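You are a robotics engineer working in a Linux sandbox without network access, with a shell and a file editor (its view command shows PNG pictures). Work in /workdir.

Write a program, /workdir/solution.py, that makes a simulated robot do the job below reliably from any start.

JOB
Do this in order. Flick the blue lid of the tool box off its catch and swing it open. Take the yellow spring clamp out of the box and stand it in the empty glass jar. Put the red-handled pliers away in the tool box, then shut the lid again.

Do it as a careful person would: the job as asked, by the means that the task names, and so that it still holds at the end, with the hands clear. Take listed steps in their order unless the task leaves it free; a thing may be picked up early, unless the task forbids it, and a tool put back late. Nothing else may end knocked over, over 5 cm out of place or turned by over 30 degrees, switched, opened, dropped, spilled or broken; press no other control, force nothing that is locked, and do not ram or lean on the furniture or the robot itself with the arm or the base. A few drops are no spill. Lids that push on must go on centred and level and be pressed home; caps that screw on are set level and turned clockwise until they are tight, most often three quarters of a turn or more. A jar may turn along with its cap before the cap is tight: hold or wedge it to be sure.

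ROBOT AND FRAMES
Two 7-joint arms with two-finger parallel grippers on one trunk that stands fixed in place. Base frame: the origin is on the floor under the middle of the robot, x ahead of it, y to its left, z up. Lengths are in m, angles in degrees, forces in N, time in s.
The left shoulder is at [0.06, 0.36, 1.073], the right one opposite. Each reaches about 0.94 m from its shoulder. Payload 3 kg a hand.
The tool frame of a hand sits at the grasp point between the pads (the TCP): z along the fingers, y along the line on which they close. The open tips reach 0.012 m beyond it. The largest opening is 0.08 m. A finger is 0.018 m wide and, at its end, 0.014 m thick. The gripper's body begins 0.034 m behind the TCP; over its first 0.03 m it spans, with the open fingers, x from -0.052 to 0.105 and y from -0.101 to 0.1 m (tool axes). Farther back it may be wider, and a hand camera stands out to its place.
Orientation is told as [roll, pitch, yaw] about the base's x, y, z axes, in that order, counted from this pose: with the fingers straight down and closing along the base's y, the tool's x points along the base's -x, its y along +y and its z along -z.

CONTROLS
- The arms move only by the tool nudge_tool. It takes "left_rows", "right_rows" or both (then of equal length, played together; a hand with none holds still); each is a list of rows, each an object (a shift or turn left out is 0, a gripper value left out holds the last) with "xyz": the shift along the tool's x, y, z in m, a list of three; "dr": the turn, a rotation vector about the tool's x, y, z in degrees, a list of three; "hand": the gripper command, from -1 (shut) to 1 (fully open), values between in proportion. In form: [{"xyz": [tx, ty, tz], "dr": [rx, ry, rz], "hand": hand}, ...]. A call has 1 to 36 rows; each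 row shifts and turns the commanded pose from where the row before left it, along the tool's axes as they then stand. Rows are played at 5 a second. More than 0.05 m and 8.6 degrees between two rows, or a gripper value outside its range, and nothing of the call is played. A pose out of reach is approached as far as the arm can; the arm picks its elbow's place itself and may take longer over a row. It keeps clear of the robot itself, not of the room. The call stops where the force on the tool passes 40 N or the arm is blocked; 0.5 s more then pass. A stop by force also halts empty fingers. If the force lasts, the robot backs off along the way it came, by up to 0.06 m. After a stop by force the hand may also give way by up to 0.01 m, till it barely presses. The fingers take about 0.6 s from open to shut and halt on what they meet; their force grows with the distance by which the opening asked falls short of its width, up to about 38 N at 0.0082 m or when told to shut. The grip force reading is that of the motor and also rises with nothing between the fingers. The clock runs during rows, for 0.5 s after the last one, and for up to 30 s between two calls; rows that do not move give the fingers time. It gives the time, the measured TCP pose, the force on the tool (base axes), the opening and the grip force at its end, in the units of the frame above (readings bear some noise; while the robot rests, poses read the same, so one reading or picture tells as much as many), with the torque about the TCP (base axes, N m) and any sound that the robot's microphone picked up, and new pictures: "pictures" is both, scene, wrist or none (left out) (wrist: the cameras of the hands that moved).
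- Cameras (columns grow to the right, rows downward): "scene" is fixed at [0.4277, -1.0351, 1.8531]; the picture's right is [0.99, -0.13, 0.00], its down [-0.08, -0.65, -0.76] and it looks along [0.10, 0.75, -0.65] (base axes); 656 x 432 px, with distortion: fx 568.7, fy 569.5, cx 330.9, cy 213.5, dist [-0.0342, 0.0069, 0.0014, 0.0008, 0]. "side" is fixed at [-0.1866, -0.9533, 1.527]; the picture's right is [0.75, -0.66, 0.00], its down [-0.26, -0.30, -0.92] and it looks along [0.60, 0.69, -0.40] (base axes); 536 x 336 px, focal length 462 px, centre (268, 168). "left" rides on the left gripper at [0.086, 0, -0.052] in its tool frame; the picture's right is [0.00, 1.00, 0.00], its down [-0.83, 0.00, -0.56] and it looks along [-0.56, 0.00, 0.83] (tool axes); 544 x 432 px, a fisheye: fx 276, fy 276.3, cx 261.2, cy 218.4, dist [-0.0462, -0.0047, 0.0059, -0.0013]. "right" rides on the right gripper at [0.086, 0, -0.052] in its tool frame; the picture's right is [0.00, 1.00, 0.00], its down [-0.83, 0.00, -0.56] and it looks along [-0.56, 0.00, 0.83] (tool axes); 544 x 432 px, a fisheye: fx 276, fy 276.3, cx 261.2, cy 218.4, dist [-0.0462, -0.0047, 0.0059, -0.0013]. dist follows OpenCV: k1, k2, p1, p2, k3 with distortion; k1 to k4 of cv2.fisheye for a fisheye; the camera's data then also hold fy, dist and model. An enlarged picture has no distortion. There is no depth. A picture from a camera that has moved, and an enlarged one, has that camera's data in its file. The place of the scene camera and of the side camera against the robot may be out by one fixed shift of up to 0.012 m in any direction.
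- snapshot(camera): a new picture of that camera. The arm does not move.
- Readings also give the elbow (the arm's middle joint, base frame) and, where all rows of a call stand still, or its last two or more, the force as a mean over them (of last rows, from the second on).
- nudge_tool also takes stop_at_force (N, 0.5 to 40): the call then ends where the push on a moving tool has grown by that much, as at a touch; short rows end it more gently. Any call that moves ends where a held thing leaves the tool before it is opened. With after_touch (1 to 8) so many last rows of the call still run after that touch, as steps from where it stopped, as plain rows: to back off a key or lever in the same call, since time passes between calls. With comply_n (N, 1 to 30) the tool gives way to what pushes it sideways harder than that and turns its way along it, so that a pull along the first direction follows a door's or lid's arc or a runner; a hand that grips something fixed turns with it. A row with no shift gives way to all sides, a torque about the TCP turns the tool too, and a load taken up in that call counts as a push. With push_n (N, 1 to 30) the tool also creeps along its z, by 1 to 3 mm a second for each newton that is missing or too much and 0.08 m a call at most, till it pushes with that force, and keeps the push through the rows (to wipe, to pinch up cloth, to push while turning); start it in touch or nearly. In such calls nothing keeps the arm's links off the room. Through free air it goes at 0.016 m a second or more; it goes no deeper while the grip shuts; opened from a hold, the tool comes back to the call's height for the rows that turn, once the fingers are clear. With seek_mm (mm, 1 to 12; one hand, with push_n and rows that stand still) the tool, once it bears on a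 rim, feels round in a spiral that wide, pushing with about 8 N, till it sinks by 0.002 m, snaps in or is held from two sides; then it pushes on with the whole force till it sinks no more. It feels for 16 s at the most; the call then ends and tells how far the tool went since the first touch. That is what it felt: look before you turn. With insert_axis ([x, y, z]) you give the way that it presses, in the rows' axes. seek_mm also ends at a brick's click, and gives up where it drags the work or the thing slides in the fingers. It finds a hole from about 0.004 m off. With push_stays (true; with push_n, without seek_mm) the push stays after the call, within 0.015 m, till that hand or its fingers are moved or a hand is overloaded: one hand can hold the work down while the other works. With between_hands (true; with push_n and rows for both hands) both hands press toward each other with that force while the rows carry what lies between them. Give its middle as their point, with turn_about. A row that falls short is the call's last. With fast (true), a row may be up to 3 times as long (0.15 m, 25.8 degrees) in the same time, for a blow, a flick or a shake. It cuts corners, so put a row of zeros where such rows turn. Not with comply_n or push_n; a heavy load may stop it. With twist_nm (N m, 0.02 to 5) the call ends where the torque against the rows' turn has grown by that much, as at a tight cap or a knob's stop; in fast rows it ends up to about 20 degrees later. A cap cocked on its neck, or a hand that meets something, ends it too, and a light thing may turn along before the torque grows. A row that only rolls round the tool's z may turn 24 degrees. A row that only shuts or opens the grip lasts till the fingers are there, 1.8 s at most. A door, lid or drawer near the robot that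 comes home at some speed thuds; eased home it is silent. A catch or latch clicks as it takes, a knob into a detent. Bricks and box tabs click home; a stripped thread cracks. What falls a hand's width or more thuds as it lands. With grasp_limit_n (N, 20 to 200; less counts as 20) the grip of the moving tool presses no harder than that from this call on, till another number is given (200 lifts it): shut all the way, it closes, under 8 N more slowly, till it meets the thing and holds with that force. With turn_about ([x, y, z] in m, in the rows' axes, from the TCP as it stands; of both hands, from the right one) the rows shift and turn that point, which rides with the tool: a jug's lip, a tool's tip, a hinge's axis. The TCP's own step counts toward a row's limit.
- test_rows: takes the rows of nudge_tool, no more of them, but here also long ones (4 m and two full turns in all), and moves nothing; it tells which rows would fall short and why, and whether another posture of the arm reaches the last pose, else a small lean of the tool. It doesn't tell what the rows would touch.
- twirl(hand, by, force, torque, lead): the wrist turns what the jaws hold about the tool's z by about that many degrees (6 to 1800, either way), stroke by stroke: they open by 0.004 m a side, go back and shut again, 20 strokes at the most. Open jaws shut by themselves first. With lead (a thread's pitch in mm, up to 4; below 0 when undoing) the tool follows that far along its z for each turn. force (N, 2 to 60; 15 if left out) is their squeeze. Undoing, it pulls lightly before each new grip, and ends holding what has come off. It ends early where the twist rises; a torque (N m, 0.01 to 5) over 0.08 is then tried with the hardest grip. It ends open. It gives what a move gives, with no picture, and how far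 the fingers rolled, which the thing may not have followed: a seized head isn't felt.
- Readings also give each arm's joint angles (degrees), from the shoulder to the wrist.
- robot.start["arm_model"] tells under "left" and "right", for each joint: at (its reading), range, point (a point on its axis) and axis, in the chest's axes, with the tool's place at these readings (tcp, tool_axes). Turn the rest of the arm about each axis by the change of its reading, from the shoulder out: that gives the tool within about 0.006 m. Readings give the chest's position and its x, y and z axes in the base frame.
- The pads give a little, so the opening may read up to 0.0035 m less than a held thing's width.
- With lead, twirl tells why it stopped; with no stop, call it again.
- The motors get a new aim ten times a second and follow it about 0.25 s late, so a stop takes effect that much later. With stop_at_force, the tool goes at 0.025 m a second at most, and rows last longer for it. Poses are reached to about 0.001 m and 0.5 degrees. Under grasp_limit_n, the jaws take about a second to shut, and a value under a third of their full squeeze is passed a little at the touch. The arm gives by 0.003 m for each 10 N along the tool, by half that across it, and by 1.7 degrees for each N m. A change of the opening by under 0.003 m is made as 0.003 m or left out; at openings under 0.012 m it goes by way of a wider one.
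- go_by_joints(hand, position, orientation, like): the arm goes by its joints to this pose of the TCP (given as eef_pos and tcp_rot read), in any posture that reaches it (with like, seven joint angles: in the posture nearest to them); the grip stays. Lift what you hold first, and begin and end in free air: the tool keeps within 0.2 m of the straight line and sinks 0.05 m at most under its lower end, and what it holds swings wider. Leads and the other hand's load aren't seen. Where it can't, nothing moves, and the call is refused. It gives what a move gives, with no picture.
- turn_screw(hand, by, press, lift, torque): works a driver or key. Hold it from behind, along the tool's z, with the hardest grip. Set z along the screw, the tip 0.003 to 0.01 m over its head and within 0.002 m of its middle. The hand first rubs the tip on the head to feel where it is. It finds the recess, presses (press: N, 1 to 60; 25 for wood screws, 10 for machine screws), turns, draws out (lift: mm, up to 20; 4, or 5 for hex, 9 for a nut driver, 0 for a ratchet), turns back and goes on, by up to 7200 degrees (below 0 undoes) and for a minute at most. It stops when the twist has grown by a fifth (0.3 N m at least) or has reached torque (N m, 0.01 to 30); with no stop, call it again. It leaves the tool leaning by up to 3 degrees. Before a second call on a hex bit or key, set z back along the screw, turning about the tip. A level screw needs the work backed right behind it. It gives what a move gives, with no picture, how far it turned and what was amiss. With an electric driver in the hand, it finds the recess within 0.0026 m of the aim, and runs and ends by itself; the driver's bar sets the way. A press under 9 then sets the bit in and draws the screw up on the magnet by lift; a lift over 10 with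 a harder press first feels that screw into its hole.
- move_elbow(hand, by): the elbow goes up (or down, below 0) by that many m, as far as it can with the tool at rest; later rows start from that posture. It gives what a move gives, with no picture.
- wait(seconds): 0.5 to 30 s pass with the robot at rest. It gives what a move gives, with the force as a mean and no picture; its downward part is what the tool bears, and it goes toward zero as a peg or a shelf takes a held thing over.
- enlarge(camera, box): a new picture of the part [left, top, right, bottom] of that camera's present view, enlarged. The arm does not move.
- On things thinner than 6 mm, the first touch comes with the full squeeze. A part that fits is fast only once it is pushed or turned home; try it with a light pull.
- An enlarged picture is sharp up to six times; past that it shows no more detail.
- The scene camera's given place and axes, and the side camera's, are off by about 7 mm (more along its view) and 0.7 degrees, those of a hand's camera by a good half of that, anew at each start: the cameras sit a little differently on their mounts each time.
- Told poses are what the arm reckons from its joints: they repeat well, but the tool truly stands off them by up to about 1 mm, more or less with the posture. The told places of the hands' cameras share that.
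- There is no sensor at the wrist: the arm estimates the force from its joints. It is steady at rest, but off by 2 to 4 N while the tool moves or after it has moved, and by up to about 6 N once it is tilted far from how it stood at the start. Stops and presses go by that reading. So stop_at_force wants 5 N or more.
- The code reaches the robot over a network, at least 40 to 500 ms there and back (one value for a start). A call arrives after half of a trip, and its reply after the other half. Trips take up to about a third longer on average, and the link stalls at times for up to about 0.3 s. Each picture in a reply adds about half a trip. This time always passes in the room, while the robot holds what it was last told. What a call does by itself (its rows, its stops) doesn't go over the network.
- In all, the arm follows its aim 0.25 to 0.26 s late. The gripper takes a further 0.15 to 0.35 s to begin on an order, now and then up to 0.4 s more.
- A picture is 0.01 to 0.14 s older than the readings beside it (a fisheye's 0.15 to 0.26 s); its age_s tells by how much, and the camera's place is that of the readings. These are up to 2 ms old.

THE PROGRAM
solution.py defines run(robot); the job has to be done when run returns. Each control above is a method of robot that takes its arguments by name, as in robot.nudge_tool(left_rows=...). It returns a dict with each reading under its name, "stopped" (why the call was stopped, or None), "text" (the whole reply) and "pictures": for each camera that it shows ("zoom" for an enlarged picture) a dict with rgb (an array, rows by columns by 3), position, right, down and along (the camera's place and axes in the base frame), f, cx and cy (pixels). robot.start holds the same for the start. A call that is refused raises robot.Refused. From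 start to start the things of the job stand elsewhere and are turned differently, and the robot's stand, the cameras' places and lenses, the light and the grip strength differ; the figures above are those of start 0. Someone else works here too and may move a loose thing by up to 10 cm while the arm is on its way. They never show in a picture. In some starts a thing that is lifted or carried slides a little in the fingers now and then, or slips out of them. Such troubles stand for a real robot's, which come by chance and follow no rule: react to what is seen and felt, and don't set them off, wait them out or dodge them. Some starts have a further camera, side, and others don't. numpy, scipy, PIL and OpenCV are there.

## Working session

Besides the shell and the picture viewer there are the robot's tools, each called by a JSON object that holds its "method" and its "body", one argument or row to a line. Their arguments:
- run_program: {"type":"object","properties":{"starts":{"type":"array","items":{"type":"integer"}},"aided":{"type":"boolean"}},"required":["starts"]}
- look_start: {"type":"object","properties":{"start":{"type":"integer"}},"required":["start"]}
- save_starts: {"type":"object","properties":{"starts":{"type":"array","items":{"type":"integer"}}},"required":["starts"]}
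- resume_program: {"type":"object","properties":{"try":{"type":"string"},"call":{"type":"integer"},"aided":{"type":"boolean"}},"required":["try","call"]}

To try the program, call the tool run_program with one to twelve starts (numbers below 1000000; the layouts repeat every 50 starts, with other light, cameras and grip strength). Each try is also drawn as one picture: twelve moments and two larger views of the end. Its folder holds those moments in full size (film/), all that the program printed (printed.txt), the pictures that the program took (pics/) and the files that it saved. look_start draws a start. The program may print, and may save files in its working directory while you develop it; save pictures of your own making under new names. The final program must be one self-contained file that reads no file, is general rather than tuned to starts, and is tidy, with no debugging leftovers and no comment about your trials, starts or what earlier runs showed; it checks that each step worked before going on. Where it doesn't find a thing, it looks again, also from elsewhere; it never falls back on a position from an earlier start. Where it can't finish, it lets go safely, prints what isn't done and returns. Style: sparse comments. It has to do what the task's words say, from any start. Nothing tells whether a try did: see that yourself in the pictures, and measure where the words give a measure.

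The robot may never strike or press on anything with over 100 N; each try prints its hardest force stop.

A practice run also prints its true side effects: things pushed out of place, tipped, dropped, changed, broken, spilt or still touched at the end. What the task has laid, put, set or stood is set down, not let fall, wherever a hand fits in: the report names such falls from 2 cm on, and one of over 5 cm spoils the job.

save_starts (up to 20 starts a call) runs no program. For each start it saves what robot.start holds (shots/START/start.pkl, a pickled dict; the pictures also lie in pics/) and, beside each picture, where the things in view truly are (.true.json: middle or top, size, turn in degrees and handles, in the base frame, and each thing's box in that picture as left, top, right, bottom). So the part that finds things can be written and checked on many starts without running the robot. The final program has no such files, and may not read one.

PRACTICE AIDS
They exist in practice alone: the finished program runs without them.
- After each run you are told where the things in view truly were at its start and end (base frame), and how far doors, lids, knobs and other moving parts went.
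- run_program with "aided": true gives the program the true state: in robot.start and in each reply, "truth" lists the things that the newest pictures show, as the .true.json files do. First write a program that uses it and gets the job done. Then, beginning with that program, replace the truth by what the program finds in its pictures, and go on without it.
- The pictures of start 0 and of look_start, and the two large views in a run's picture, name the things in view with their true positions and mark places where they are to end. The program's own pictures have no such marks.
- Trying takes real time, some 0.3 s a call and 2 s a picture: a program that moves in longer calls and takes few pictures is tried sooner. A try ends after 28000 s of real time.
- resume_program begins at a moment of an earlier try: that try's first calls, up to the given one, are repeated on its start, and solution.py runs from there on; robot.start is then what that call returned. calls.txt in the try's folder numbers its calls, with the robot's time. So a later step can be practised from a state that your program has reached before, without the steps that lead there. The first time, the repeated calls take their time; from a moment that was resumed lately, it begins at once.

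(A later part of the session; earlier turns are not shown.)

```bash
cd /workdir && cat dev/grips.py && python dev/grips.py 048 && cat src/40_hand.py && sed -n 338,348p src/60_job.py
```

```text
import re,glob,sys
num=lambda s:[float(x) for x in re.findall(r'-?\d+\.?\d*(?:e-?\d+)?',s)]
for f in sorted(sum([glob.glob(f'/workdir/runs/{p}*/trace.txt') for p in sys.argv[1:]],[])):
    L=open(f).read().split('\n')
    try: i0=L.index('== stow_pliers')
    except ValueError: continue
    pushed=False
    for i in range(i0,len(L)):
        l=L[i]
        if l in('== push_aside','== draw_aside'): pushed=True
        if 'nudge' in l and ' op ' in l:
            op=num(l.split(' op ')[1])[:2]; P=num(l.split('t=')[1])
            prev=next((x for x in L[i-1::-1] if ' op ' in x),'')
            if 0.04<op[0]<0.056 and num(prev.split(' op ')[1])[0]>0.07 and P[3]<0.86:
                nx=next(x for x in L[i+1:] if ' op ' in x); o2=num(nx.split(' op ')[1])[:2]
                fh=[x for x in L[i+1:i+8] if '_held' in x][:2]
                s=' '.join(str([round(v,4) for v in num(x.split("']",1)[1])][:5]) for x in fh)
                print(f.split('/')[-2],'P' if pushed else '-',l.split()[0],l.split()[2][0],'z',P[3],'rot',P[4:7],'F',P[7:10],'op',op,'->',o2,'SLIP' if 'left the tool' in nx else '',s)
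048_start206 - [69] l z 0.8341 rot [0.0, 14.9, -81.9] F [0.8, -0.3, 1.6] op [0.0493, 35.1] -> [0.08, 0.2]  
048_start206 - [82] l z 0.8344 rot [0.1, 15.2, -85.1] F [0.1, 0.2, 1.2] op [0.0499, 35.2] -> [0.0798, 0.0]  
048_start206 - [93] l z 0.8343 rot [0.0, 14.8, -87.4] F [-0.3, 0.2, 1.6] op [0.049, 34.5] -> [0.08, 0.0]  
048_start206 - [104] l z 0.8349 rot [0.0, 19.9, -81.6] F [1.4, -0.5, 2.6] op [0.0487, 34.9] -> [0.0487, 34.8]  [-0.0021, 0.0, 0.0087, 158.5, -0.75] [-0.002, 0.0008, 0.0058, 158.2669, 0.2134]
048_start218 - [71] l z 0.8345 rot [-0.1, 19.8, -136.8] F [-0.5, 0.0, 0.1] op [0.0488, 43.6] -> [0.0798, 0.0]  
048_start218 - [84] l z 0.8346 rot [0.1, 20.0, -141.6] F [0.2, 0.0, 0.2] op [0.0485, 43.7] -> [0.0485, 44.1]  [-0.0039, -0.0, 0.008, 160.75, -1.3125] [-0.0029, 0.0016, 0.0069, 158.3334, 0.424]
048_start225 - [79] l z 0.8342 rot [0.0, -15.1, 96.6] F [-1.1, 0.0, 2.4] op [0.0484, 21.3] -> [0.0484, 20.8]  [0.0038, 0.0, 0.0064, -165.25, -0.9375] [0.007, -0.0003, 0.0028, -166.0088, -0.9367]
048_start226 - [91] l z 0.8361 rot [0.1, 43.9, -15.1] F [-2.2, -0.3, 3.8] op [0.0478, 44.6] -> [0.0478, 44.9]  [-0.0034, 0.0001, 0.0094, -28.5, 0.9375] [-0.0049, -0.0004, 0.0104, -44.727, 0.568]
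048_start226 - [111] l z 0.8361 rot [0.0, 43.5, -14.4] F [0.1, 1.3, 1.7] op [0.0476, 44.9] -> [0.0476, 44.0]  [-0.0026, 0.0001, 0.0077, -21.25, 0.9375] [-0.0076, 0.0004, 0.0086, -42.3191, 0.633]
048_start226 - [128] l z 0.8359 rot [0.1, 43.9, -22.5] F [-0.3, -0.1, 0.5] op [0.0476, 45.4] -> [0.0476, 45.1]  [-0.0027, 0.0, 0.0079, -21.5, 0.5625] [-0.008, -0.0, 0.0102, -42.4169, 1.0594]
048_start228 - [71] l z 0.8356 rot [-0.1, 27.9, -60.9] F [-1.1, -0.5, 1.3] op [0.0488, 43.5] -> [0.0799, 0.0]  
048_start228 - [82] l z 0.8356 rot [0.2, 28.2, -60.7] F [-1.1, -1.2, 0.3] op [0.0488, 43.1] -> [0.0799, 0.1]  
048_start228 - [93] l z 0.8352 rot [0.0, 28.1, -60.9] F [-2.7, 0.2, 1.8] op [0.0492, 44.1] -> [0.0799, 0.1]  
048_start228 - [104] l z 0.8355 rot [-0.1, 28.1, -60.7] F [-1.8, -0.2, 0.3] op [0.0488, 43.8] -> [0.0488, 43.6]  [-0.006, 0.0, 0.0088, 153.5, 0.75] [-0.0045, -0.0005, 0.0063, 152.3623, -0.1267]
048_start243 - [74] r z 0.8359 rot [-0.2, 28.0, -175.8] F [0.7, -0.3, 4.2] op [0.049, 25.4] -> [0.0798, 0.0]  
048_start243 - [88] r z 0.8357 rot [-0.1, 28.0, -175.9] F [-0.8, -1.8, 4.1] op [0.049, 25.4] -> [0.08, 0.1]  
048_start243 - [102] r z 0.8357 rot [-0.2, 27.9, -176.0] F [-1.1, 3.4, 4.4] op [0.049, 25.6] -> [0.08, 0.0]  
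048_start243 - [116] r z 0.8362 rot [-0.2, 35.9, -175.9] F [1.6, 2.2, 3.7] op [0.0484, 24.9] -> [0.0484, 25.0]  [-0.0059, -0.0, 0.0087, 144.75, 0.75] [-0.0034, -0.0006, 0.0071, 142.1789, -0.1397]
048_start243 - [137] r z 0.8331 rot [0.0, 0.2, -75.1] F [1.1, -1.2, 2.9] op [0.0484, 24.3] -> [0.0484, 25.0]  [0.0048, 0.0001, 0.007, 0.25, 1.125] [-0.0015, -0.0009, 0.0056, 2.0364, 0.1923]
class Hand:
    """One arm of the robot with its gripper and camera."""

    BODY = np.array([[0, y, z, 0.031] for y in span(0.072, 0.036) for z in (-0.064, -0.1)]
                    + [[-0.034, y, -0.075, 0.02] for y in span(0.035, 0.035)]
                    + [[0.093, 0, -0.062, 0.018], [0.058, 0, -0.08, 0.012]])

    def __init__(self, robot, readings, side):
        self.robot, self.readings, self.side = robot, readings, side
        self.arm = Arm(readings, side)
        self.aim = self.pose()
        self.held = self.seat = None
        self.parked = False
        self.shut_lid_angle = 0.0
        self.mount, _ = find_mount(readings["pictures"][side], self.opening())

    def read(self, name):
        return np.array(self.readings[f"{self.side}_{name}"], float)

    def pose(self):
        return self.read("eef_pos"), rot("xyz", self.read("tcp_rot")) @ FINGERS_DOWN

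    def joints(self):
        return self.read("joint angles")

    def opening(self):
        return float(self.read("opening"))

    def grips_something(self):
        return self.opening() > 0.012 and self.read("finger_force") > 3

    def bite(self):
        """How far the fingertips reach past the near face of what they hold, on the worse side."""
        origin, axes = self.seat
        down = axes[:, 2] * np.sign(axes[2, 2])
        return (np.abs(down) @ [0.009, -self.opening() / 2, 0.012]) - origin @ down + self.held.thickness / 2

    def sees_edge_on(self):
        """Whether the camera looks along the held thing, so that a picture won't tell how it sits."""
        origin, axes = self.seat
        return abs(unit(CAMERA_PLACE - origin) @ axes[:, 2]) < 0.27

    def heard(self, sound):
        return sound in self.readings["text"]

    def fingers(self, opening):
        """Balls that cover the fingers and what they hold."""
        balls = [[0, side * (opening / 2 + y), z, radius] for side in (-1, 1)
                 for y, z, radius in ((0.007, 0.002, 0.01), (0.017, -0.022, 0.012))]
        if self.held:
            balls += [[*(self.seat[0] + self.seat[1] @ ball[:3]), ball[3]] for ball in self.held.balls]
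        return np.array(balls)

    def look(self):
        view = View(self.robot.snapshot(camera=self.side)["pictures"][self.side], self.mount)
        view.mask_gripper(self.pose(), self.opening())
        return view

    def order(self, control, **arguments):
        """Calls a control of the robot; gives why it stopped short, or None."""
        try:
            reply = control(**arguments)
        except self.robot.Refused as refusal:
            self.aim = self.pose()
            raise Trouble(str(refusal)) from None
        self.readings.update(reply)
        if reply["stopped"]:
            self.aim = self.pose()
        return reply["stopped"]

    def play(self, rows, **options):
        return self.order(self.robot.nudge_tool, **{f"{self.side}_rows": rows}, **options)

    def follow(self, poses, step=0.03, turn=7.0, **options):
        """Moves through the poses; gives why the arm stopped short, or None."""
        while poses:
            way = fill_in([self.aim, *poses], step, turn)
            part = way[:36]
            rows = [{"xyz": (before.T @ (end - start)).tolist(), "dr": turn_between(before, after).tolist()}
                    for (start, before), (end, after) in itertools.pairwise([self.aim, *part])]
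            self.aim = part[-1]
            stopped = self.play(rows, **options)
            # A springy thing that gives in the fingers can be reported as lost.
            if stopped and not ("left the tool" in stopped and self.grips_something()):
                return stopped
            poses = way[np.argmin([apart(pose, self.aim) for pose in part]) + 1 if stopped else 36:]
        return None

    def check(self, stopped):
        if self.held and not self.grips_something():
            lost, self.held = self.held, None
            raise Trouble(f"the {lost.name} slipped out of the fingers")
        if stopped:
            raise Trouble(f"the {self.side} arm {stopped}")

    def move(self, *poses, step=0.03, turn=7.0):
        """Moves through free air and makes sure of the last pose."""
        for _ in range(3):
            self.check(self.follow(poses, step, turn))
            if apart(self.pose(), poses[-1]) < 0.0035:
                return
            self.aim, poses = self.pose(), poses[-1:]
        if apart(self.pose(), poses[-1]) > 0.01:
            raise Trouble(f"the {self.side} arm fell short of its aim")

    def feel(self, pose, force, by=()):
        """Goes toward the pose, slowly at the end, till it meets something; gives the distance that is left."""
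        way = [self.aim, *fill_in([self.aim, *by, pose], 0.005, 7.0)]
        self.follow(way[1:-3] + fill_in(way[-4:], 0.0025, 7.0), stop_at_force=force)
        return np.linalg.norm(self.pose()[0] - pose[0])

    @contextmanager
    def leaving_by(self, *poses):
        """Makes sure that the hand comes out of a tight place, whatever happens in it."""
        try:
            yield
        except Trouble:
            self.follow(poses, step=0.015)
            raise
        self.move(*poses, step=0.015)

    def grip(self, *openings):
        rows = [{"hand": opening / 0.04 - 1} for opening in openings]
        if self.play(rows + rows[-1:]):
            self.play(rows[-1:] * 2)
        return self.opening()

    def set_opening(self, opening):
        if abs(self.opening() - opening) > 0.002:
            self.grip(opening)

    def release(self, opening):
        self.held = None
        self.grip(*np.linspace(self.opening(), min(opening, FULL_OPENING), 5)[1:])

    def go_by_joints(self, q, pose=None):
        self.aim = pose or tuple(part[0] for part in self.arm.forward(q)[:2])
        angles = Rotation.from_matrix(self.aim[1] @ FINGERS_DOWN).as_euler("xyz", degrees=True)
        self.check(self.order(self.robot.go_by_joints, hand=self.side, position=self.aim[0].tolist(),
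                              orientation=angles.tolist(), like=q.tolist()))


            raise Trouble("the lid has not latched")

    # -- taking and leaving things

    def grasp_ways(self, tool, where, floor):
        sides, skews = ((0,), (0,)) if tool is CLAMP else ((0, 180), (0, -10, 10))
        slants = [*itertools.product(skews, span(20, 5)), *itertools.product((0,), (-44, -36, -28, 28, 36, 44))]
        ways = []
        for side, (skew, lean), more in itertools.product(sides, slants, (0, 15)):
            flat = rot("z", where[2] + skew)
            axes, raised = (flat @ rot("y", angle) @ rot("z", side) @ FLIPPED
```

```bash
cd /workdir && cat src/00_head.py && cat dev/tr.sh && cat dev/hooks.py
```

```text
"""Open the tool box, stand its spring clamp in the jar, put the pliers in the box and shut it."""
import itertools
import warnings
from contextlib import contextmanager, suppress
from dataclasses import dataclass

import cv2
import numpy as np
from scipy.spatial.distance import cdist
from scipy.spatial.transform import Rotation

warnings.filterwarnings("ignore", message="Gimbal lock")

HANDS = ("right", "left")
UP = np.array([0.0, 0.0, 1.0])
FINGERS_DOWN = np.diag([-1.0, 1.0, -1.0])
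FULL_OPENING = 0.08
TABLE_Z = 0.82


class Trouble(Exception):
    """A step that could not be done."""


class OutOfReach(Trouble):
    """No arm can go the way asked."""


# ---------------------------------------------------------------- geometry

def rot(axis, degrees):
    return Rotation.from_euler(axis, degrees, degrees=True).as_matrix()


def rotvec(degrees):
    return Rotation.from_rotvec(degrees, degrees=True).as_matrix()


def turn_between(a, b):
    return Rotation.from_matrix(a.T @ b).as_rotvec(degrees=True)


def unit(v):
    return v / np.maximum(np.linalg.norm(v, axis=-1, keepdims=True), 1e-12)


def wrap(degrees):
    return (degrees + 180.0) % 360.0 - 180.0


def place(where, points):
    """Points of a thing that stands at where = (x, y, yaw), in the base frame; takes many wheres too."""
    where, points = np.asarray(where, float), np.asarray(points, float)
    x, y, yaw = (where[..., k].reshape(where.shape[:-1] + (1,) * (points.ndim - 1)) for k in range(3))
    cos, sin = np.cos(np.radians(yaw)), np.sin(np.radians(yaw))
    ahead, left, up = np.moveaxis(points, -1, 0)
    return np.stack(np.broadcast_arrays(x + cos * ahead - sin * left, y + sin * ahead + cos * left, up), -1)


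def local(where, points):
    return (np.asarray(points, float) - [where[0], where[1], 0.0]) @ rot("z", where[2])


def pose_at(where, point, axes):
    return place(where, point), rot("z", where[2]) @ axes


def carried(pose, before, after):
    """The pose, moved along with a thing from one place to another."""
    return pose_at(after, local(before, pose[0]), rot("z", -before[2]) @ pose[1])


def shifted(pose, by):
    return pose[0] + by, pose[1]


def backed(pose, distance):
    return shifted(pose, -distance * pose[1][:, 2])


def apart(a, b):
    """How far two poses are from each other, with a degree counted as 2 mm."""
    return np.linalg.norm(a[0] - b[0]) + 0.002 * np.linalg.norm(turn_between(a[1], b[1]))


def fill_in(poses, step, turn):
    """The way through the poses in small steps, less the first pose."""
    way = []
    for (start, before), (end, after) in itertools.pairwise(poses):
        swing = turn_between(before, after)
        count = int(max(np.linalg.norm(end - start) / step, np.linalg.norm(swing) / turn)) + 1
        way += [(start + (end - start) * k / count, before @ rotvec(swing * k / count)) for k in range(1, count + 1)]
    return way


def lattice(*axes):
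    return np.stack(np.meshgrid(*axes, indexing="ij"), -1).reshape(-1, len(axes))


def at_height(spots, z):
    return np.pad(spots, ((0, 0), (0, 1)), constant_values=z)


def span(half, step):
    count = int(round(half / step))
    return np.arange(-count, count + 1) * step


#!/bin/bash
# tr.sh run from to
grep -v '^  File\|^    [a-z_~^]\|^Traceback' /workdir/runs/$1/trace.txt | awk -v a="${2:-0}" -v b="${3:-9999}" '{ if (match($0,/^\[[0-9]+\]/)) n=substr($0,2,RLENGTH-2)+0; if (n>=a && n<=b) print }' | sed -e 's/; the commanded pose is now the measured one//; s/  */ /g; s/ (the readings are from after the stop)//' | cut -c1-${W:-260}


# ================= DEV HOOKS
import pickle, time, traceback
np.set_printoptions(precision=4, suppress=True, linewidth=220)
_log = []
_out = print
_tracefile = open("trace.txt", "w")
def print(*a):
    if str(a[0]).startswith(("Trying", "Not done", "Done")): _out(f"[{_state.get('calls')}]", *a)
    _out(" ".join(map(str, a)).replace("np.float64", "").replace("np.float32", "").replace("array", ""), file=_tracefile, flush=True)
_state = {"n": 0, "last": None, "robot": None}
_NAMES = ("tool box", "tool box lid", "preserving jar", "pliers", "spring clamp")
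def _truth(r):
    return {t["name"]: t for t in r.get("truth") or [] if t["name"] in _NAMES and "centre" in t}
_seen = {}
def _brief(T):
    out = []
    for k, v in T.items():
        line = f"{k.split()[-1]}: {v['centre']} " + " ".join(f"{a[:4]}={v[a]}" for a in ("yaw", "tilt", "now", "foot_top_z") if a in v)
        if _seen.get(k) != line: out.append(line)
        _seen[k] = line
    return "; ".join(out)
class _Spy:
    def __init__(s, robot):
        s._r = robot; s.start = robot.start; s.Refused = robot.Refused; s.calls = 0
    def __getattr__(s, name):
        f = getattr(s._r, name)
        def g(**k):
            r = f(**k); s.calls += 1; _state['calls'] = s.calls
            h = k.get("hand") or k.get("camera") or ("left" if "left_rows" in k else "right")
            _state["last"] = r
            if name in ("snapshot", "enlarge"):
                print(f"[{s.calls}] look {h}", _brief(_truth(r)))
            else:
                extra = [l for l in r["text"].split("\n") if not l.startswith(("left", "right", "chest", "clock"))]
                print(f"[{s.calls}] {name[:5]} {h} t={r['clock']}", r[h + "_eef_pos"], r[h + "_tcp_rot"], "F", r[h + "_ft_force"], "op", r[h + "_opening"], r[h + "_finger_force"], "q", [round(x) for x in r[h + "_joint angles"]], *extra)
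            return r
        return g
def _wrap_finder(name):
    f = globals()[name]
    def g(view, *a):
        out = f(view, *a)
        if not isinstance(view, list) and hasattr(view, "tag"):
            _log.append((name, view.tag, [x.name if isinstance(x, Tool) else x for x in a], out))
        print("   >", name, getattr(view, "tag", ""), [x.name for x in a if isinstance(x, Tool)], out if name not in ("find_held", "fit_held") else (out[0][0], Rotation.from_matrix(out[0][1] @ FLIPPED).as_euler("YZX", degrees=True), out[1]))
        if name == "fit_held":
            n = out[0][1][:, 2] * np.sign(out[0][1][2, 2]); print("   bite", round(1000 * (np.abs(n) @ [0.009, -0.024 if a[0] is PLIERS else -0.034, 0.012] - out[0][0] @ n + a[0].thickness / 2), 1))
        return out
    globals()[name] = g
for _n in ("find_shut_box", "fit_box", "find_jar", "find_lying", "find_held", "fit_held", "jar_has_moved", "standing_match"):
    _wrap_finder(_n)
_look = Hand.look
def _look2(self):
    v = _look(self); _state["n"] += 1; v.tag = _state["n"]
    r = _state["last"]; p = dict(r["pictures"][self.side]); p["rgb"] = cv2.imencode(".png", p["rgb"])[1]
    _log.append(("view", v.tag, dict(picture=p, mount=self.mount, pose=self.pose(), opening=self.opening(), truth=_truth(r), side=self.side)))
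    return v
Hand.look = _look2
def _trace(cls, name):
    f = getattr(cls, name)
    def g(self, *a, **k):
        t = time.process_time()
        if cls is Job: print("==", name)
        out = f(self, *a, **k)
        if name == "travel": print("   travel", a[0].side, a[2].round(), out)
        return out
    setattr(cls, name, g)
_trace(Planner, "travel")
for _n in dir(Job):
    if _n in ("open_lid", "flick", "raise_lid", "lower_lid", "press_lid", "shut_lid", "take_clamp", "move_clamp", "aim_at_jar", "stand_clamp", "clamp_stands", "stow_pliers", "aim_at_box", "push_aside", "hover", "locate", "locate_jar", "lay_on_counter", "lay_down", "survey", "let_go"):
        _trace(Job, _n)
_run = run
def run(robot):
    try:
        _run(_Spy(robot))
    except Exception:
        _out(traceback.format_exc().strip().split("\n")[-1]); print(traceback.format_exc())
    finally:
        pickle.dump(_log, open("log.pkl", "wb"))
```

```bash
cd /workdir && cat src/20_find.py
```

```text
# ---------------------------------------------------------------- the box
# Its frame: x from the catch to the hinge, origin on the floor under its middle.

HINGE = np.array([0.106, 0.0, 0.944])
TAB = np.array([-0.2125, 0.0, 0.006])
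BOX_FLOOR, BOX_RIM, WIDE_OPEN = 0.824, 0.943, 105.0

PLATE_EDGES = both_sides(edge([-0.215, 0.0904, 0.004], [-0.215, 0.0904, 0.019], [0, -1, 0], 6),
                         edge([-0.215, 0.1313, 0.004], [-0.215, 0.1313, 0.019], [0, 1, 0], 6),
                         edge([-0.214, 0.097, 0.023], [-0.214, 0.127, 0.023], [0, 0, 1], 8))
PLATE_FEET = both_sides(edge([-0.214, 0.097, -0.0129], [-0.214, 0.127, -0.0129], [0, 0, -1], 8))
SEAM_EDGES = both_sides(edge([-0.21, 0.04, 0.0004], [-0.21, 0.086, 0.0004], [0, 0, 1], 8))
SKIRT_EDGES = both_sides(edge([-0.19, 0.1963, 0.0014], [-0.02, 0.1963, 0.0014], [0, -1, 0], 8))
BACK_EDGES = both_sides(edge([-0.001, 0.0, 0], [-0.001, 0.18, 0], [-1, 0, 0], 10))
RIM_EDGES = both_sides(edge([-0.085, 0.1974, BOX_RIM], [0.085, 0.1974, BOX_RIM], [0, -1, 0], 12),
                       edge([-0.1036, 0.0, BOX_RIM], [-0.1036, 0.08, BOX_RIM], [1, 0, 0], 8),
                       edge([-0.1036, 0.15, BOX_RIM], [-0.1036, 0.18, BOX_RIM], [1, 0, 0], 4))
NO_EDGES = np.zeros((0, 3, 3))
FROM_FRONT = (NO_EDGES, np.concatenate([PLATE_EDGES, SEAM_EDGES]))
FROM_ABOVE = (RIM_EDGES, np.concatenate([SKIRT_EDGES, BACK_EDGES]))
OVER_OPEN_LID = (NO_EDGES, np.concatenate([PLATE_EDGES, PLATE_FEET, SKIRT_EDGES]))


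def on_lid(points, angle):
    return HINGE + np.asarray(points) @ rot("y", angle).T


def find_shut_box(views):
    """Roughly where the box stands, from the blue of its lid."""
    inner = lattice(span(0.088, 0.022), span(0.18, 0.03), [0.975])
    inner = inner[(np.abs(inner[:, :2]) > [0.08, 0.17]).any(1)]
    outer = inner * [0.116 / 0.088, 0.21 / 0.18, 1]
    masks = [cv2.GaussianBlur(np.clip(view.contrast(*BLUE) * 3, 0, 1), (0, 0), 1.5) for view in views]

    def score(trials):
        total = 0
        for view, mask in zip(views, masks):
            uv_in, uv_out = view.project(place(trials, inner)), view.project(place(trials, outer))
            total = total + ((sample(mask, uv_in) - sample(mask, uv_out)) * view.shows(uv_in)).mean(1)
        return total / len(views)

    trials = lattice(0.55 + span(0.35, 0.025), span(0.8, 0.025), span(90, 15))
    trials = trials[np.abs(np.degrees(np.arctan2(trials[:, 1], trials[:, 0])) - trials[:, 2]) < 45]
    return best_fit(score, trials, [0.025, 0.025, 15])


def fit_box(view, where, angle, edges, reach):
    """The box's place and its lid's angle, and how well the picture agrees."""
    blue = cv2.GaussianBlur(view.contrast(*BLUE), (0, 0), 3)

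    def pixels_of(places, lid):
        return view.project(place(places, np.concatenate([edges[0], on_lid(edges[1], lid)])))

    def score(trials):
        uv = pixels_of(trials, angle)
        return (np.clip(edge_steps(blue, uv, 7.0), -0.4, 0.4) * view.shows(uv[..., 0, :])).mean(1)

    def refined(guess):
        x, agree = fit_edges(view, BLUE, lambda x: pixels_of(x[:3], x[3]), [*guess, angle],
                             [0.01, 0.01, 3, 0.4 if len(edges[0]) else 3], (16, 12, 8, 5, 3, 3), 0.15)
        lid = pixels_of(x[:3], x[3])[len(edges[0]):]
        inside = lid[:, 0] + 8 * edge_normals(lid)
        shown = view.shows(inside)
        is_blue = ((sample(blue, inside) > 0.13) & shown).sum() > max(shown.sum() / 2, 8)
        return x[:3], x[3], agree * is_blue

    step = 0.004 if reach < 0.05 else 0.007
    trials = where + lattice(span(reach, step), span(reach, step), span(200 * reach, 2))
    rough, _ = best_fit(score, trials, [step, step, 2], 2)
    return max(refined(where), refined(rough), key=lambda fit: fit[2])


# ---------------------------------------------------------------- the jar

JAR_RIM, JAR_FLOOR = 0.932, 0.828


def ring(radius, z, count):
    turn = np.linspace(0, 2 * np.pi, count, endpoint=False)
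    return np.stack([radius * np.cos(turn), radius * np.sin(turn), np.full(count, z)], -1)


JAR_RINGS = np.vstack([ring(0.032, 0.931, 36), ring(0.0335, 0.922, 24), ring(0.039, 0.824, 24)])


def find_jar(view, trials, step, in_sight=70):
    """The best of these places for the jar, from the thin green rings at its neck and foot."""
    size = 0.003 * view.focal[0] / np.linalg.norm([*trials.mean(0), JAR_RIM] - view.position)
    green = cv2.GaussianBlur(view.contrast(*GREEN), (0, 0), max(0.4 * size, 0.5))
    disc = cv2.getStructuringElement(cv2.MORPH_ELLIPSE, (2 * int(3 * size) + 3,) * 2)
    lines = np.minimum(cv2.morphologyEx(green, cv2.MORPH_TOPHAT, disc), 0.2)
    lines -= cv2.GaussianBlur(lines, (0, 0), 2 * size)

    def score(trials):
        uv = view.project(JAR_RINGS + at_height(trials, 0)[:, None])
        shown = view.shows(uv)
        return (sample(lines, uv) * shown).sum(1) / np.maximum(shown.sum(1), in_sight)

    return best_fit(score, trials, [step, step], 3)


def jar_has_moved(view, jar):
    """Whether a close picture should show some of the jar's neck at this place, and doesn't."""
    if view.shows(view.project(JAR_RINGS + [*jar, 0])).sum() < 16:
        return False
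    spot, match = find_jar(view, jar + lattice(span(0.016, 0.002), span(0.016, 0.002)), 0.002, 16)
    return match < 0.025 or np.linalg.norm(spot - jar) > 0.008


# ---------------------------------------------------------------- the pliers and the clamp
# Their frames: x toward the jaws, origin where the fingers take them.

def red(view):
    return (np.minimum(view.contrast(*RED), view.contrast(1, -1, 0)) - 0.24) / 0.22


def yellow(view):
    return (view.contrast(-1, 2, -1) - 0.25) / 0.3


@dataclass(eq=False)
class Tool:
    """How one half of a tool looks (points on its coloured parts, plain ones beside them, edges) and how it is held.

    The widths are the least, the largest good and the largest opening of a grip on it.
    A push is a place for the fingertips (x, y), the way it works (None on top of the tool) and its cost."""
    name: str
    colour: object
    tint: tuple
    coloured: np.ndarray
    plain: np.ndarray
    coloured_edges: list
    grey_edges: list
    pivot: float
    splays: tuple
    squeezed: float
    thickness: float
    closing: tuple
    widths: tuple
    pushes: list
    balls: list

    def marks(self, splay=0.0):
        """The coloured and the plain points of both halves, with each handle swung out by that angle."""
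        pivot = np.array([self.pivot, 0, 0])
        halves = ((points - pivot) @ rot("z", splay) + pivot for points in (self.coloured, self.plain))
        return [np.vstack([half, half * [1, -1, 1]]) for half in halves]


def stripe(path, count, aside=(0.0,)):
    x = np.linspace(path[0][0], path[-1][0], count)
    y = np.interp(x, *np.transpose(path))
    return np.vstack([np.stack([x, y + shift, 0 * x], -1) for shift in aside])


HANDLE = [(-0.086, 0.02), (-0.035, 0.019), (0.009, 0.013)]
PLIERS = Tool(
    "pliers", red, RED, coloured=stripe(HANDLE, 12),
    plain=np.vstack([stripe(HANDLE, 12, (-0.0115, 0.0115)), [[-0.093, 0.02, 0.008], [0.017, 0.012, 0.005]] * 3]),
    coloured_edges=[outline([(-0.082, 0.0258), (-0.05, 0.0266), (-0.022, 0.0256)], 0.002, 6),
                    outline([(0.005, 0.006), (-0.005, 0.0072), (-0.025, 0.0115), (-0.05, 0.0134),
                             (-0.082, 0.0132)], 0.002, 4),
                    outline([(-0.0875, 0.016), (-0.0875, 0.023)], 0.007, 6)],
    grey_edges=[outline([(0.036, 0.0118), (0.066, 0.012), (0.083, 0.0062)], 0.002, 6),
                outline([(0.0835, 0.005), (0.0835, 0.001)], 0.002, 4),
                outline([(0.06, 0.0004), (0.083, 0.0005)], 0.003, 6),
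                outline([(0.016, 0.0052), (0.026, 0.003)], 0, 3)],
    pivot=0.043, splays=(0, 2, 4, 6, 8, 10, 12, 14, 16), squeezed=0.6, thickness=0.016,
    closing=(0.0,), widths=(0.039, 0.0487, 0.053),
    pushes=[(-0.045, 0, 90, 0), (-0.045, 0, -90, 0), (-0.045, 0, 0, 1), (0.01, 0.04, -90, 1), (0.01, -0.04, 90, 1),
            (0.05, 0.032, -90, 2), (0.05, -0.032, 90, 2), (0.043, 0, None, 6), (0.07, 0, None, 7)],
    balls=[[0.076, 0, 0, 0.008], [0.04, 0, 0, 0.012], [-0.084, 0.02, 0, 0.008], [-0.084, -0.02, 0, 0.008]])
SLEEVE, PAD = [(-0.04, 0.04), (0.002, 0.035)], [(0.091, 0.004), (0.105, 0.004)]
CLAMP = Tool(
    "clamp", yellow, YELLOW, coloured=np.vstack([stripe(SLEEVE, 6), stripe(PAD, 4)]),
    plain=np.vstack([stripe(SLEEVE, 6, (-0.0105, 0.0105)), stripe(PAD, 4, (0.008,)),
                     [[0.112, 0.004, 0], [0.083, 0.004, 0], [0.015, 0.034, 0], [-0.052, 0.041, 0]] * 2]),
    coloured_edges=[outline([(0.107, 0.0102), (0.107, 0.0068)], 0.0112, 5),
                    outline([(0.0884, 0.0062), (0.0884, 0.0095)], -0.0112, 5),
                    outline([(0.091, 0.0106), (0.105, 0.0113)], 0.0112, 6),
                    outline([(-0.0453, 0.0325), (-0.0453, 0.037)], 0.0068, 6),
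                    outline([(-0.037, 0.0416), (-0.022, 0.0409)], 0.0056, 6)],
    grey_edges=[outline([(0.01, 0.0313), (0.03, 0.0296), (0.05, 0.0295), (0.066, 0.0298), (0.078, 0.0288),
                         (0.087, 0.0265), (0.094, 0.0236)], 0, 4),
                outline([(-0.034, 0.0254), (-0.015, 0.0201), (0.005, 0.0158), (0.022, 0.0132)], 0, 4),
                outline([(0.057, 0.0133), (0.07, 0.0142), (0.081, 0.0131)], 0, 3),
                outline(ring(0.0066, 0, 16)[:9, :2] + [0.04, 0], 0.0104, 1)],
    pivot=0.042, splays=(0,), squeezed=4.3, thickness=0.023,
    closing=(0.076, 0.0725, 0.069), widths=(0.061, 0.075, 0.075),
    pushes=[(-0.015, 0, 90, 1), (-0.015, 0, -90, 1), (-0.015, 0, 0, 0), (0.04, 0.049, -90, 0), (0.04, -0.049, 90, 0),
            (0.126, 0, 180, 2), (-0.064, 0.036, 0, 2), (-0.064, -0.036, 0, 2), (0.042, 0, None, 6)],
    balls=[[0.098, 0, 0, 0.012], [0.07, 0.016, 0, 0.012], [0.07, -0.016, 0, 0.012]])
CLAMP_TIP = np.array([0.108, 0.0, 0.0])
STANDING = np.array([[0.0, 0.0, -1.0], [0.0, -1.0, 0.0], [-1.0, 0.0, 0.0]])


def colour_mask(view, colour, distance):
    blur = max(0.0012 * view.focal[0] / distance, 0.6)
    return cv2.GaussianBlur(np.clip(colour(view), 0, 1), (0, 0), blur)


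def mark_score(view, mask, coloured, plain, in_sight=1.0):
    """How well the points match the mask, with the worse half of the tool counting more."""
    def share(points):
        uv = view.project(points).reshape(len(points), 2, -1, 2)
        colour = sample(mask, uv)
        return colour.mean(-1) / np.maximum(np.maximum(sample(view.open, uv), colour).mean(-1), in_sight)

    match = share(coloured) - share(plain)
    return (match.mean(1) + match.min(1)) / 2


def find_lying(view, tool, floor, spots, yaw=None):
    """Where the tool lies flat on this floor over one of the spots, and how well it matches.

    If its yaw is about known, half of the tool may be out of sight."""
    z = floor + 0.6 * tool.thickness
    mask = colour_mask(view, tool.colour, view.position[2] - z)
    uv = view.project(at_height(spots, z))
    hits = spots[(sample(mask, uv) > 0.4) & view.shows(uv)]
    hits = at_height(hits[::len(hits) // 200 + 1], 0.0)
    yaws, in_sight = (np.arange(0, 360, 8.0), 1.0) if yaw is None else (yaw + span(16, 8.0), 0.5)
    found = None, 0.0
    for splay in tool.splays if len(hits) else ():
        coloured, plain = (points + z * UP for points in tool.marks(splay))
        offsets = place(np.outer(yaws, UP), coloured[1:len(coloured) // 2:4])
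        offsets[..., 2] = -yaws[:, None]
        fit = best_fit(lambda trials: mark_score(view, mask, place(trials, coloured), place(trials, plain), in_sight),
                       (hits[:, None, None] - offsets).reshape(-1, 3), [0.006, 0.006, 6])
        found = max(found, fit, key=lambda option: option[1])
        if found[1] > 0.85:
            break
    return found


def find_held(view, tool, pose, guess):
    """Roughly how the tool sits in the hand (its origin and axes in the tool frame), and how well it matches."""
    mask = colour_mask(view, tool.colour, 0.11)
    coloured, plain = tool.marks(-tool.squeezed)

    def seats(trials):
        axes = guess[1] @ Rotation.from_euler("YZ", trials[:, :2], degrees=True).as_matrix()
        return guess[0] + trials[:, 2:3] * axes[..., 0] + trials[:, 3:] * axes[..., 2], axes

    def score(trials):
        origin, axes = seats(trials)
        origin, axes = pose[0] + origin @ pose[1].T, np.swapaxes(pose[1] @ axes, 1, 2)
        match = mark_score(view, mask, origin[:, None] + coloured @ axes, origin[:, None] + plain @ axes)
        return match - 0.01 * ((trials / [12, 20, 0.008, 0.003]) ** 2).sum(1)

    best, match = best_fit(score, lattice(span(100, 4), span(9, 3), span(0.028, 0.004), span(0.004, 0.004)),
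                           [4, 3, 0.004, 0.004])
    origin, axes = (part[0] for part in seats(best[None]))
    return (origin - tool.thickness / 4 * axes[:, 2], axes), match


def fit_held(view, tool, pose, guesses):
    """The tool's seat in the hand, closely, from its outline; and how well the picture agrees."""
    pivot = np.array([tool.pivot, 0, 0])
    half = np.concatenate(tool.coloured_edges + tool.grey_edges) - pivot
    grey = np.tile(np.arange(len(half)) >= sum(map(len, tool.coloured_edges)), 2)

    def refined(guess, pitch):
        def seat(x):
            return x[:3], guess[1] @ rot("YZX", x[3:6])

        def pixels_of(x):
            origin, axes = seat(x)
            return view.project(pose[0] + (origin + both_sides(half @ rot("z", x[6]) + pivot) @ axes.T) @ pose[1].T)

        x, agree = fit_edges(view, np.where(grey[:, None], GREY, tool.tint), pixels_of, [*guess[0], pitch, 0, 0, 0],
                             [0.006, 0.002, 0.006, 6, 3, 4, 1.5], (12, 8, 6, 4, 3, 2, 2), 0.15, grey)
        return seat(x), agree

    return max(itertools.starmap(refined, itertools.product(guesses, span(10, 5))), key=lambda fit: fit[1])


def standing_match(view, jar):
    """How well the picture shows the clamp standing jaws down in the jar."""
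    mask = colour_mask(view, yellow, np.linalg.norm([*jar, JAR_RIM] - view.position))
    coloured, plain = ((points - CLAMP_TIP) @ STANDING.T for points in CLAMP.marks(-2.0))

    def score(trials):
        turn = np.swapaxes(Rotation.from_euler("ZY", trials[:, :2], degrees=True).as_matrix(), 1, 2)
        neck = np.array([*jar, JAR_RIM])
        drop = np.outer(trials[:, 2] - JAR_RIM, UP)[:, None]
        return mark_score(view, mask, neck + (coloured + drop) @ turn, neck + (plain + drop) @ turn)

    return best_fit(score, lattice(span(90, 10), span(16, 4), 0.84 + span(0.016, 0.004)), [10, 4, 0.004], 2)[1]
```

```bash
cd /workdir && W=220 dev/tr.sh 048_start226 60 135
```

```text
[60] go_by left t=116.8 [0.6078, 0.4252, 1.1639] [-18.6, 7.0, 73.1] F [1.6, 0.1, -0.2] op 0.0801 0.1 q [-68, -16, 52, 119, 32, 62, 46]
[61] go_by left t=118.7 [0.6198, 0.4578, 1.1505] [-11.2, -1.2, 107.2] F [0.5, -0.1, -1.0] op 0.0801 0.1 q [-100, -37, 75, 114, 38, 69, 71]
[62] go_by left t=120.4 [0.6036, 0.5648, 0.9691] [0.0, -15.1, 144.7] F [0.2, 0.1, 0.3] op 0.0801 0.1 q [-131, -60, 96, 107, 47, 77, 95]
 travel left [-131. -61. 95. 107. 47. 78. 95.] True
[63] look left 
 > find_lying 16 ['pliers'] (([ 0.5778, 0.5836, 146.25 ]), (0.926877))
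[64] nudge left t=122.2 [0.5779, 0.5833, 0.8843] [0.1, -15.1, 146.0] F [0.4, -1.7, 1.2] op 0.0801 0.1 q [-133, -63, 103, 113, 53, 69, 92]
[65] look left 
 > find_lying 17 ['pliers'] (([ 0.5754, 0.5858, 147. ]), (0.8697957))
[66] nudge left t=123.5 [0.5756, 0.5852, 0.8626] [0.1, -15.1, 146.9] F [0.5, 0.0, 0.2] op 0.0801 0.0 q [-134, -65, 105, 114, 55, 67, 93]
[67] nudge left t=126.0 [0.5755, 0.5857, 0.8348] [0.0, -15.1, 146.9] F [0.6, 0.4, 2.1] op 0.0798 0.1 q [-136, -66, 108, 113, 57, 65, 92]
[68] nudge left t=127.9 [0.5758, 0.5858, 0.8349] [-0.1, -15.0, 146.9] F [2.1, -0.1, 1.5] op 0.0138 45.0 q [-136, -66, 108, 113, 57, 65, 92]
[69] nudge left t=130.8 [0.5757, 0.5855, 0.8348] [0.0, -15.0, 146.9] F [2.1, 0.3, 0.7] op 0.0798 0.1 q [-136, -66, 108, 113, 57, 65, 92]
[70] nudge left t=133.7 [0.6058, 0.566, 0.9698] [-0.1, -15.0, 146.9] F [1.1, -0.7, -0.2] op 0.0798 0.1 q [-132, -60, 96, 106, 47, 78, 97]
Trying to put the pliers in the box: the fingers closed badly on the pliers.
== stow_pliers
== locate
[71] nudge left t=137.3 [0.5676, 0.4471, 1.1022] [-0.2, -19.9, 90.3] F [1.7, 0.7, 0.3] op 0.0798 0.0 q [-94, -52, 74, 123, 33, 69, 55]
 travel left [-94. -51. 74. 123. 32. 68. 56.] True
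[72] look left 
 > find_lying 18 ['pliers'] (([ 0.5696, 0.6115, 164.625 ]), (0.7336759))
== hover
[73] go_by left t=141.5 [0.4832, 0.246, 1.2057] [34.5, 4.0, 18.0] F [1.4, -0.5, 0.6] op 0.0798 0.1 q [-60, -30, 70, 107, -3, 101, 20]
[74] go_by left t=143.2 [0.3991, 0.1952, 1.3469] [45.4, 39.3, -18.9] F [1.2, -1.2, 0.5] op 0.0798 0.0 q [-30, -11, 68, 90, -36, 134, -18]
[75] go_by left t=145.0 [0.5204, 0.3213, 1.2559] [-0.1, 39.7, -37.1] F [-1.2, -1.2, 0.9] op 0.0798 0.0 q [-19, 10, 36, 81, -22, 128, -26]
[76] go_by left t=146.8 [0.5977, 0.4264, 1.1047] [-23.3, 37.8, -37.2] F [-0.6, -0.4, 0.9] op 0.0798 0.0 q [-8, 29, 4, 72, -7, 122, -34]
[77] go_by left t=148.6 [0.6281, 0.5223, 0.9775] [-21.9, 41.2, -26.2] F [-0.7, -1.4, 0.6] op 0.0798 0.1 q [4, 50, -29, 63, 8, 116, -42]
[78] go_by left t=150.2 [0.6636, 0.5861, 0.9363] [0.0, 43.8, -15.3] F [-1.0, -1.8, 0.8] op 0.0798 0.0 q [13, 68, -56, 54, 20, 109, -48]
 travel left [ 14. 69. -59. 54. 23. 110. -49.] True
[79] look left 
 > find_lying 19 ['pliers'] (([ 0.5656, 0.6209, 164.25 ]), (0.85251355))
[80] nudge left t=152.5 [0.6594, 0.5944, 0.9358] [-0.1, 43.8, -15.9] F [-0.2, -1.3, 0.5] op 0.0798 0.1 q [13, 67, -56, 56, 19, 108, -49]
 travel left [ 13. 67. -56. 56. 19. 108. -49.] True
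[81] look left 
 > find_lying 20 ['pliers'] (([ 0.5674, 0.6205, 165. ]), (0.9436686))
[82] nudge left t=154.7 [0.5667, 0.6208, 0.8853] [-0.2, 43.8, -15.4] F [-0.2, -1.9, 0.6] op 0.0798 0.0 q [26, 60, -60, 90, 18, 88, -54]
[83] look left 
 > find_lying 21 ['pliers'] (([ 0.5583, 0.6226, 164.25 ]), (0.88094926))
[84] nudge left t=156.5 [0.6596, 0.5947, 0.9358] [0.1, 43.9, -15.8] F [0.0, -0.6, 0.5] op 0.0798 0.1 q [13, 66, -54, 56, 18, 108, -48]
[85] nudge left t=158.1 [0.661, 0.5949, 0.9359] [0.0, 43.9, -15.3] F [0.8, -0.6, 0.5] op 0.0798 0.1 q [12, 67, -54, 54, 18, 109, -48]
 travel left [ 11. 67. -54. 54. 18. 109. -48.] True
[86] look left 
 > find_lying 22 ['pliers'] (([ 0.5651, 0.6211, 165. ]), (0.8608121))
[87] nudge left t=160.4 [0.565, 0.6208, 0.8854] [0.0, 43.8, -15.3] F [-1.0, -1.0, 0.6] op 0.0798 0.1 q [26, 60, -60, 91, 18, 88, -54]
[88] look left 
 > find_lying 23 ['pliers'] (([ 0.5651, 0.6209, 164.625 ]), (0.89223546))
[89] nudge left t=161.8 [0.5652, 0.6208, 0.8633] [0.0, 43.9, -15.3] F [0.2, -1.3, 0.9] op 0.0798 0.0 q [25, 61, -58, 90, 19, 86, -53]
[90] nudge left t=164.3 [0.5648, 0.6209, 0.8357] [0.0, 43.9, -15.3] F [-1.4, -0.3, 1.3] op 0.0798 0.0 q [24, 63, -56, 90, 20, 84, -52]
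[91] nudge left t=166.2 [0.5648, 0.6214, 0.8361] [0.1, 43.9, -15.1] F [-2.2, -0.3, 3.8] op 0.0478 44.6 q [24, 63, -56, 90, 19, 84, -52]
[92] nudge left t=169.3 [0.6585, 0.5957, 0.9368] [0.1, 44.0, -15.1] F [0.0, -1.0, -1.5] op 0.0478 44.9 q [12, 66, -54, 56, 18, 108, -48]
[93] look left 
 > find_held 24 ['pliers'] (([-0.0034, 0.0001, 0.0094]), ([-28.5 , 0.9375, 0. ]), (0.5972157163090176))
 > fit_held 24 ['pliers'] (([-0.0049, -0.0004, 0.0104]), ([-44.727 , 0.568 , -0.8672]), (0.6962025316455697))
 bite 11.6
== lay_down
[94] nudge left t=178.0 [0.5647, 0.6213, 0.8361] [0.0, 44.0, -15.2] F [-0.9, -2.4, 1.8] op 0.0478 44.5 q [24, 64, -57, 90, 20, 84, -53] stopped in row 36 (left hand): the force on the tool changed by as much as was asked
[95] nudge left t=179.8 [0.5648, 0.6213, 0.8362] [0.0, 44.0, -15.2] F [-0.8, -2.1, 2.0] op 0.0637 0.0 q [24, 64, -57, 90, 20, 84, -53]
[96] nudge left t=182.9 [0.6577, 0.5947, 0.9367] [0.2, 44.0, -15.1] F [-0.4, -0.4, 0.6] op 0.0637 0.1 q [13, 66, -55, 56, 18, 108, -48]
Trying to put the pliers in the box: the pliers slid toward the fingertips.
== stow_pliers
== locate
[97] go_by left t=186.0 [0.635, 0.5337, 0.9651] [25.4, 37.0, 7.5] F [0.1, -1.4, 0.9] op 0.0637 0.1 q [36, 60, -66, 82, 16, 95, -32]
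[98] go_by left t=187.5 [0.5773, 0.4906, 1.0091] [35.5, 20.1, 20.6] F [0.2, -0.9, 1.0] op 0.0637 0.1 q [61, 56, -83, 107, 19, 83, -17]
[99] go_by left t=189.0 [0.5474, 0.473, 1.0806] [23.3, -6.1, 26.8] F [1.3, -0.5, 0.7] op 0.0637 0.0 q [84, 53, -104, 125, 30, 68, -8]
[100] go_by left t=190.5 [0.4949, 0.4764, 1.1024] [0.0, -19.9, 45.5] F [1.9, -0.6, -1.0] op 0.0637 0.1 q [104, 51, -123, 144, 42, 55, 1]
 travel left [ 105. 50. -124. 144. 41. 54. 1.] True
[101] look left 
 > find_lying 25 ['pliers'] (([ 0.5604, 0.6176, 163.375 ]), (0.7194999))
== hover
[102] go_by left t=194.5 [0.5752, 0.4759, 1.0542] [35.8, 33.4, 1.7] F [0.6, -0.9, 0.1] op 0.0637 0.0 q [66, 53, -85, 106, 8, 84, -35]
[103] go_by left t=196.2 [0.6301, 0.5243, 0.9818] [23.0, 43.8, -4.1] F [0.6, -2.2, 0.2] op 0.0637 0.1 q [38, 56, -63, 84, 8, 94, -39]
[104] go_by left t=198.0 [0.6534, 0.5899, 0.9361] [0.2, 44.0, -16.3] F [0.3, -1.5, 0.1] op 0.0637 0.1 q [10, 59, -44, 61, 8, 104, -44]
 travel left [ 12. 61. -46. 61. 10. 105. -46.] True
[105] nudge left t=199.2 [0.6534, 0.5899, 0.936] [0.2, 44.0, -16.3] F [0.4, -1.5, 0.2] op 0.0798 0.1 q [10, 59, -44, 61, 8, 104, -44]
[106] look left 
 > find_lying 26 ['pliers'] (([ 0.562 , 0.6223, 164.625 ]), (0.9107889))
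[107] nudge left t=201.0 [0.5619, 0.6225, 0.8852] [0.0, 44.2, -15.5] F [0.5, -1.5, 1.2] op 0.0798 0.1 q [18, 50, -47, 92, 5, 85, -46]
[108] look left 
 > find_lying 27 ['pliers'] (([ 0.5627, 0.6213, 165.75 ]), (0.92278))
[109] nudge left t=202.6 [0.5624, 0.6215, 0.8631] [0.1, 44.2, -14.1] F [-0.4, -0.5, 0.1] op 0.0798 0.1 q [16, 52, -46, 91, 7, 85, -44]
[110] nudge left t=205.0 [0.5626, 0.6217, 0.8364] [0.2, 43.8, -14.1] F [-1.6, -0.8, 4.6] op 0.0798 0.1 q [15, 54, -44, 91, 8, 82, -44]
[111] nudge left t=206.9 [0.5626, 0.6213, 0.8361] [0.0, 43.5, -14.4] F [0.1, 1.3, 1.7] op 0.0476 44.9 q [15, 54, -44, 91, 8, 82, -44]
[112] nudge left t=210.0 [0.656, 0.5975, 0.9359] [0.1, 44.1, -14.2] F [-1.2, -0.5, -1.7] op 0.0476 44.0 q [7, 61, -42, 56, 8, 107, -43]
[113] look left 
 > find_held 28 ['pliers'] (([-0.0026, 0.0001, 0.0077]), ([-21.25 , 0.9375, -0. ]), (0.6011377671029833))
 > fit_held 28 ['pliers'] (([-0.0076, 0.0004, 0.0086]), ([-42.3191, 0.633 , 0.5402]), (0.6375))
 bite 11.2
== lay_down
[114] nudge left t=215.3 [0.5664, 0.6204, 0.8889] [0.1, 43.9, -14.2] F [0.1, -2.3, 2.1] op 0.0377 0.0 q [17, 50, -46, 90, 6, 87, -45] stopped in row 22 (left hand): the held thing left the tool
[115] nudge left t=217.8 [0.6561, 0.5974, 0.9363] [0.2, 44.0, -14.1] F [-1.0, -1.2, 0.6] op 0.0 35.2 q [7, 61, -42, 56, 8, 107, -43]
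Trying to put the pliers in the box: the pliers slipped out of the fingers.
== stow_pliers
== locate
[116] go_by left t=221.0 [0.653, 0.5374, 1.0015] [28.8, 25.1, 25.0] F [0.5, -2.0, 1.7] op 0.0 34.9 q [27, 49, -54, 77, 9, 96, -7]
[117] go_by left t=222.6 [0.6164, 0.4976, 1.0452] [27.4, 2.0, 52.5] F [0.3, -0.8, -0.7] op 0.0 34.7 q [48, 38, -70, 97, 13, 85, 26]
[118] go_by left t=224.2 [0.5957, 0.4677, 1.1002] [16.5, -16.6, 69.3] F [1.9, -0.9, 0.4] op 0.0 35.0 q [74, 33, -91, 111, 10, 73, 50]
[119] go_by left t=225.7 [0.5681, 0.4474, 1.1022] [0.0, -20.1, 90.3] F [0.8, 0.1, -0.3] op 0.0 34.9 q [97, 30, -108, 124, 10, 61, 73]
 travel left [ 99. 27. -110. 125. 6. 61. 75.] True
[120] look left 
 > find_lying 29 ['pliers'] (([ 0.5769, 0.6089, 154.25 ]), (0.7508902))
== hover
[121] nudge left t=232.2 [0.6645, 0.567, 0.9356] [0.0, 44.1, -25.7] F [1.4, -1.9, 0.9] op 0.0 34.6 q [12, 55, -38, 66, 0, 99, -47]
 travel left [ 13. 55. -38. 66. 0. 99. -47.] True
[122] nudge left t=234.1 [0.6644, 0.5671, 0.9363] [0.1, 44.0, -25.6] F [1.2, -2.4, 1.1] op 0.0798 0.1 q [12, 55, -38, 66, 0, 99, -47]
[123] look left 
 > find_lying 30 ['pliers'] (([ 0.5732, 0.6145, 156.625 ]), (0.8960264))
[124] nudge left t=235.9 [0.5735, 0.6145, 0.886] [0.5, 44.1, -23.0] F [-0.4, -1.3, -0.4] op 0.0798 0.0 q [17, 46, -42, 94, -2, 81, -46]
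[125] look left 
 > find_lying 31 ['pliers'] (([ 0.5746, 0.6127, 157.375 ]), (0.93549645))
[126] nudge left t=237.3 [0.5741, 0.6131, 0.8635] [0.5, 44.2, -22.5] F [-0.9, -1.1, 1.8] op 0.0798 0.0 q [16, 49, -41, 93, -1, 80, -46]
[127] nudge left t=240.0 [0.5737, 0.613, 0.8359] [0.1, 43.9, -22.6] F [-0.3, -0.1, 0.6] op 0.0798 0.0 q [15, 51, -40, 93, 0, 78, -45]
[128] nudge left t=242.0 [0.5745, 0.6129, 0.8359] [0.1, 43.9, -22.5] F [-0.3, -0.1, 0.5] op 0.0476 45.4 q [14, 51, -39, 93, 0, 78, -45]
[129] nudge left t=245.0 [0.6635, 0.576, 0.9364] [0.0, 43.9, -22.5] F [-0.5, -1.2, -1.9] op 0.0476 45.1 q [10, 57, -38, 63, 2, 101, -46]
[130] look left 
 > find_held 32 ['pliers'] (([-0.0027, 0. , 0.0079]), ([-21.5 , 0.5625, 0. ]), (0.6147769025060865))
 > fit_held 32 ['pliers'] (([-0.008 , -0. , 0.0102]), ([-42.4169, 1.0594, -0.6651]), (0.7160493827160493))
 bite 9.7
== aim_at_box
[131] go_by left t=247.6 [0.6452, 0.4788, 1.106] [16.2, 25.6, 3.8] F [0.9, -0.4, -1.8] op 0.0476 44.7 q [28, 31, -45, 79, 0, 100, -17]
[132] go_by left t=249.1 [0.5758, 0.4142, 1.1847] [8.6, 14.7, 19.9] F [0.8, 0.4, -1.6] op 0.0476 44.5 q [46, 5, -53, 95, -1, 98, 12]
[133] go_by left t=250.7 [0.6117, 0.0466, 1.0599] [-0.1, 0.3, 0.8] F [1.6, -0.3, -1.6] op 0.0476 44.2 q [58, 18, -32, 99, 10, 66, 24]
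 travel left [ 60. 18. -35. 99. 11. 66. 23.] True
[134] look left 
 > fit_box 33 [] (([0.6195, 0.0471, 0.1755]), (104.9958133466645), (0.7368421052631579))
[135] nudge left t=253.5 [0.5974, 0.0504, 1.0342] [-1.3, 22.4, -41.4] F [1.2, -0.8, -2.6] op 0.0476 44.9 q [48, 31, -23, 80, 7, 93, -16]
 travel left [ 49. 32. -25. 80. 8. 93. -17.] True
```

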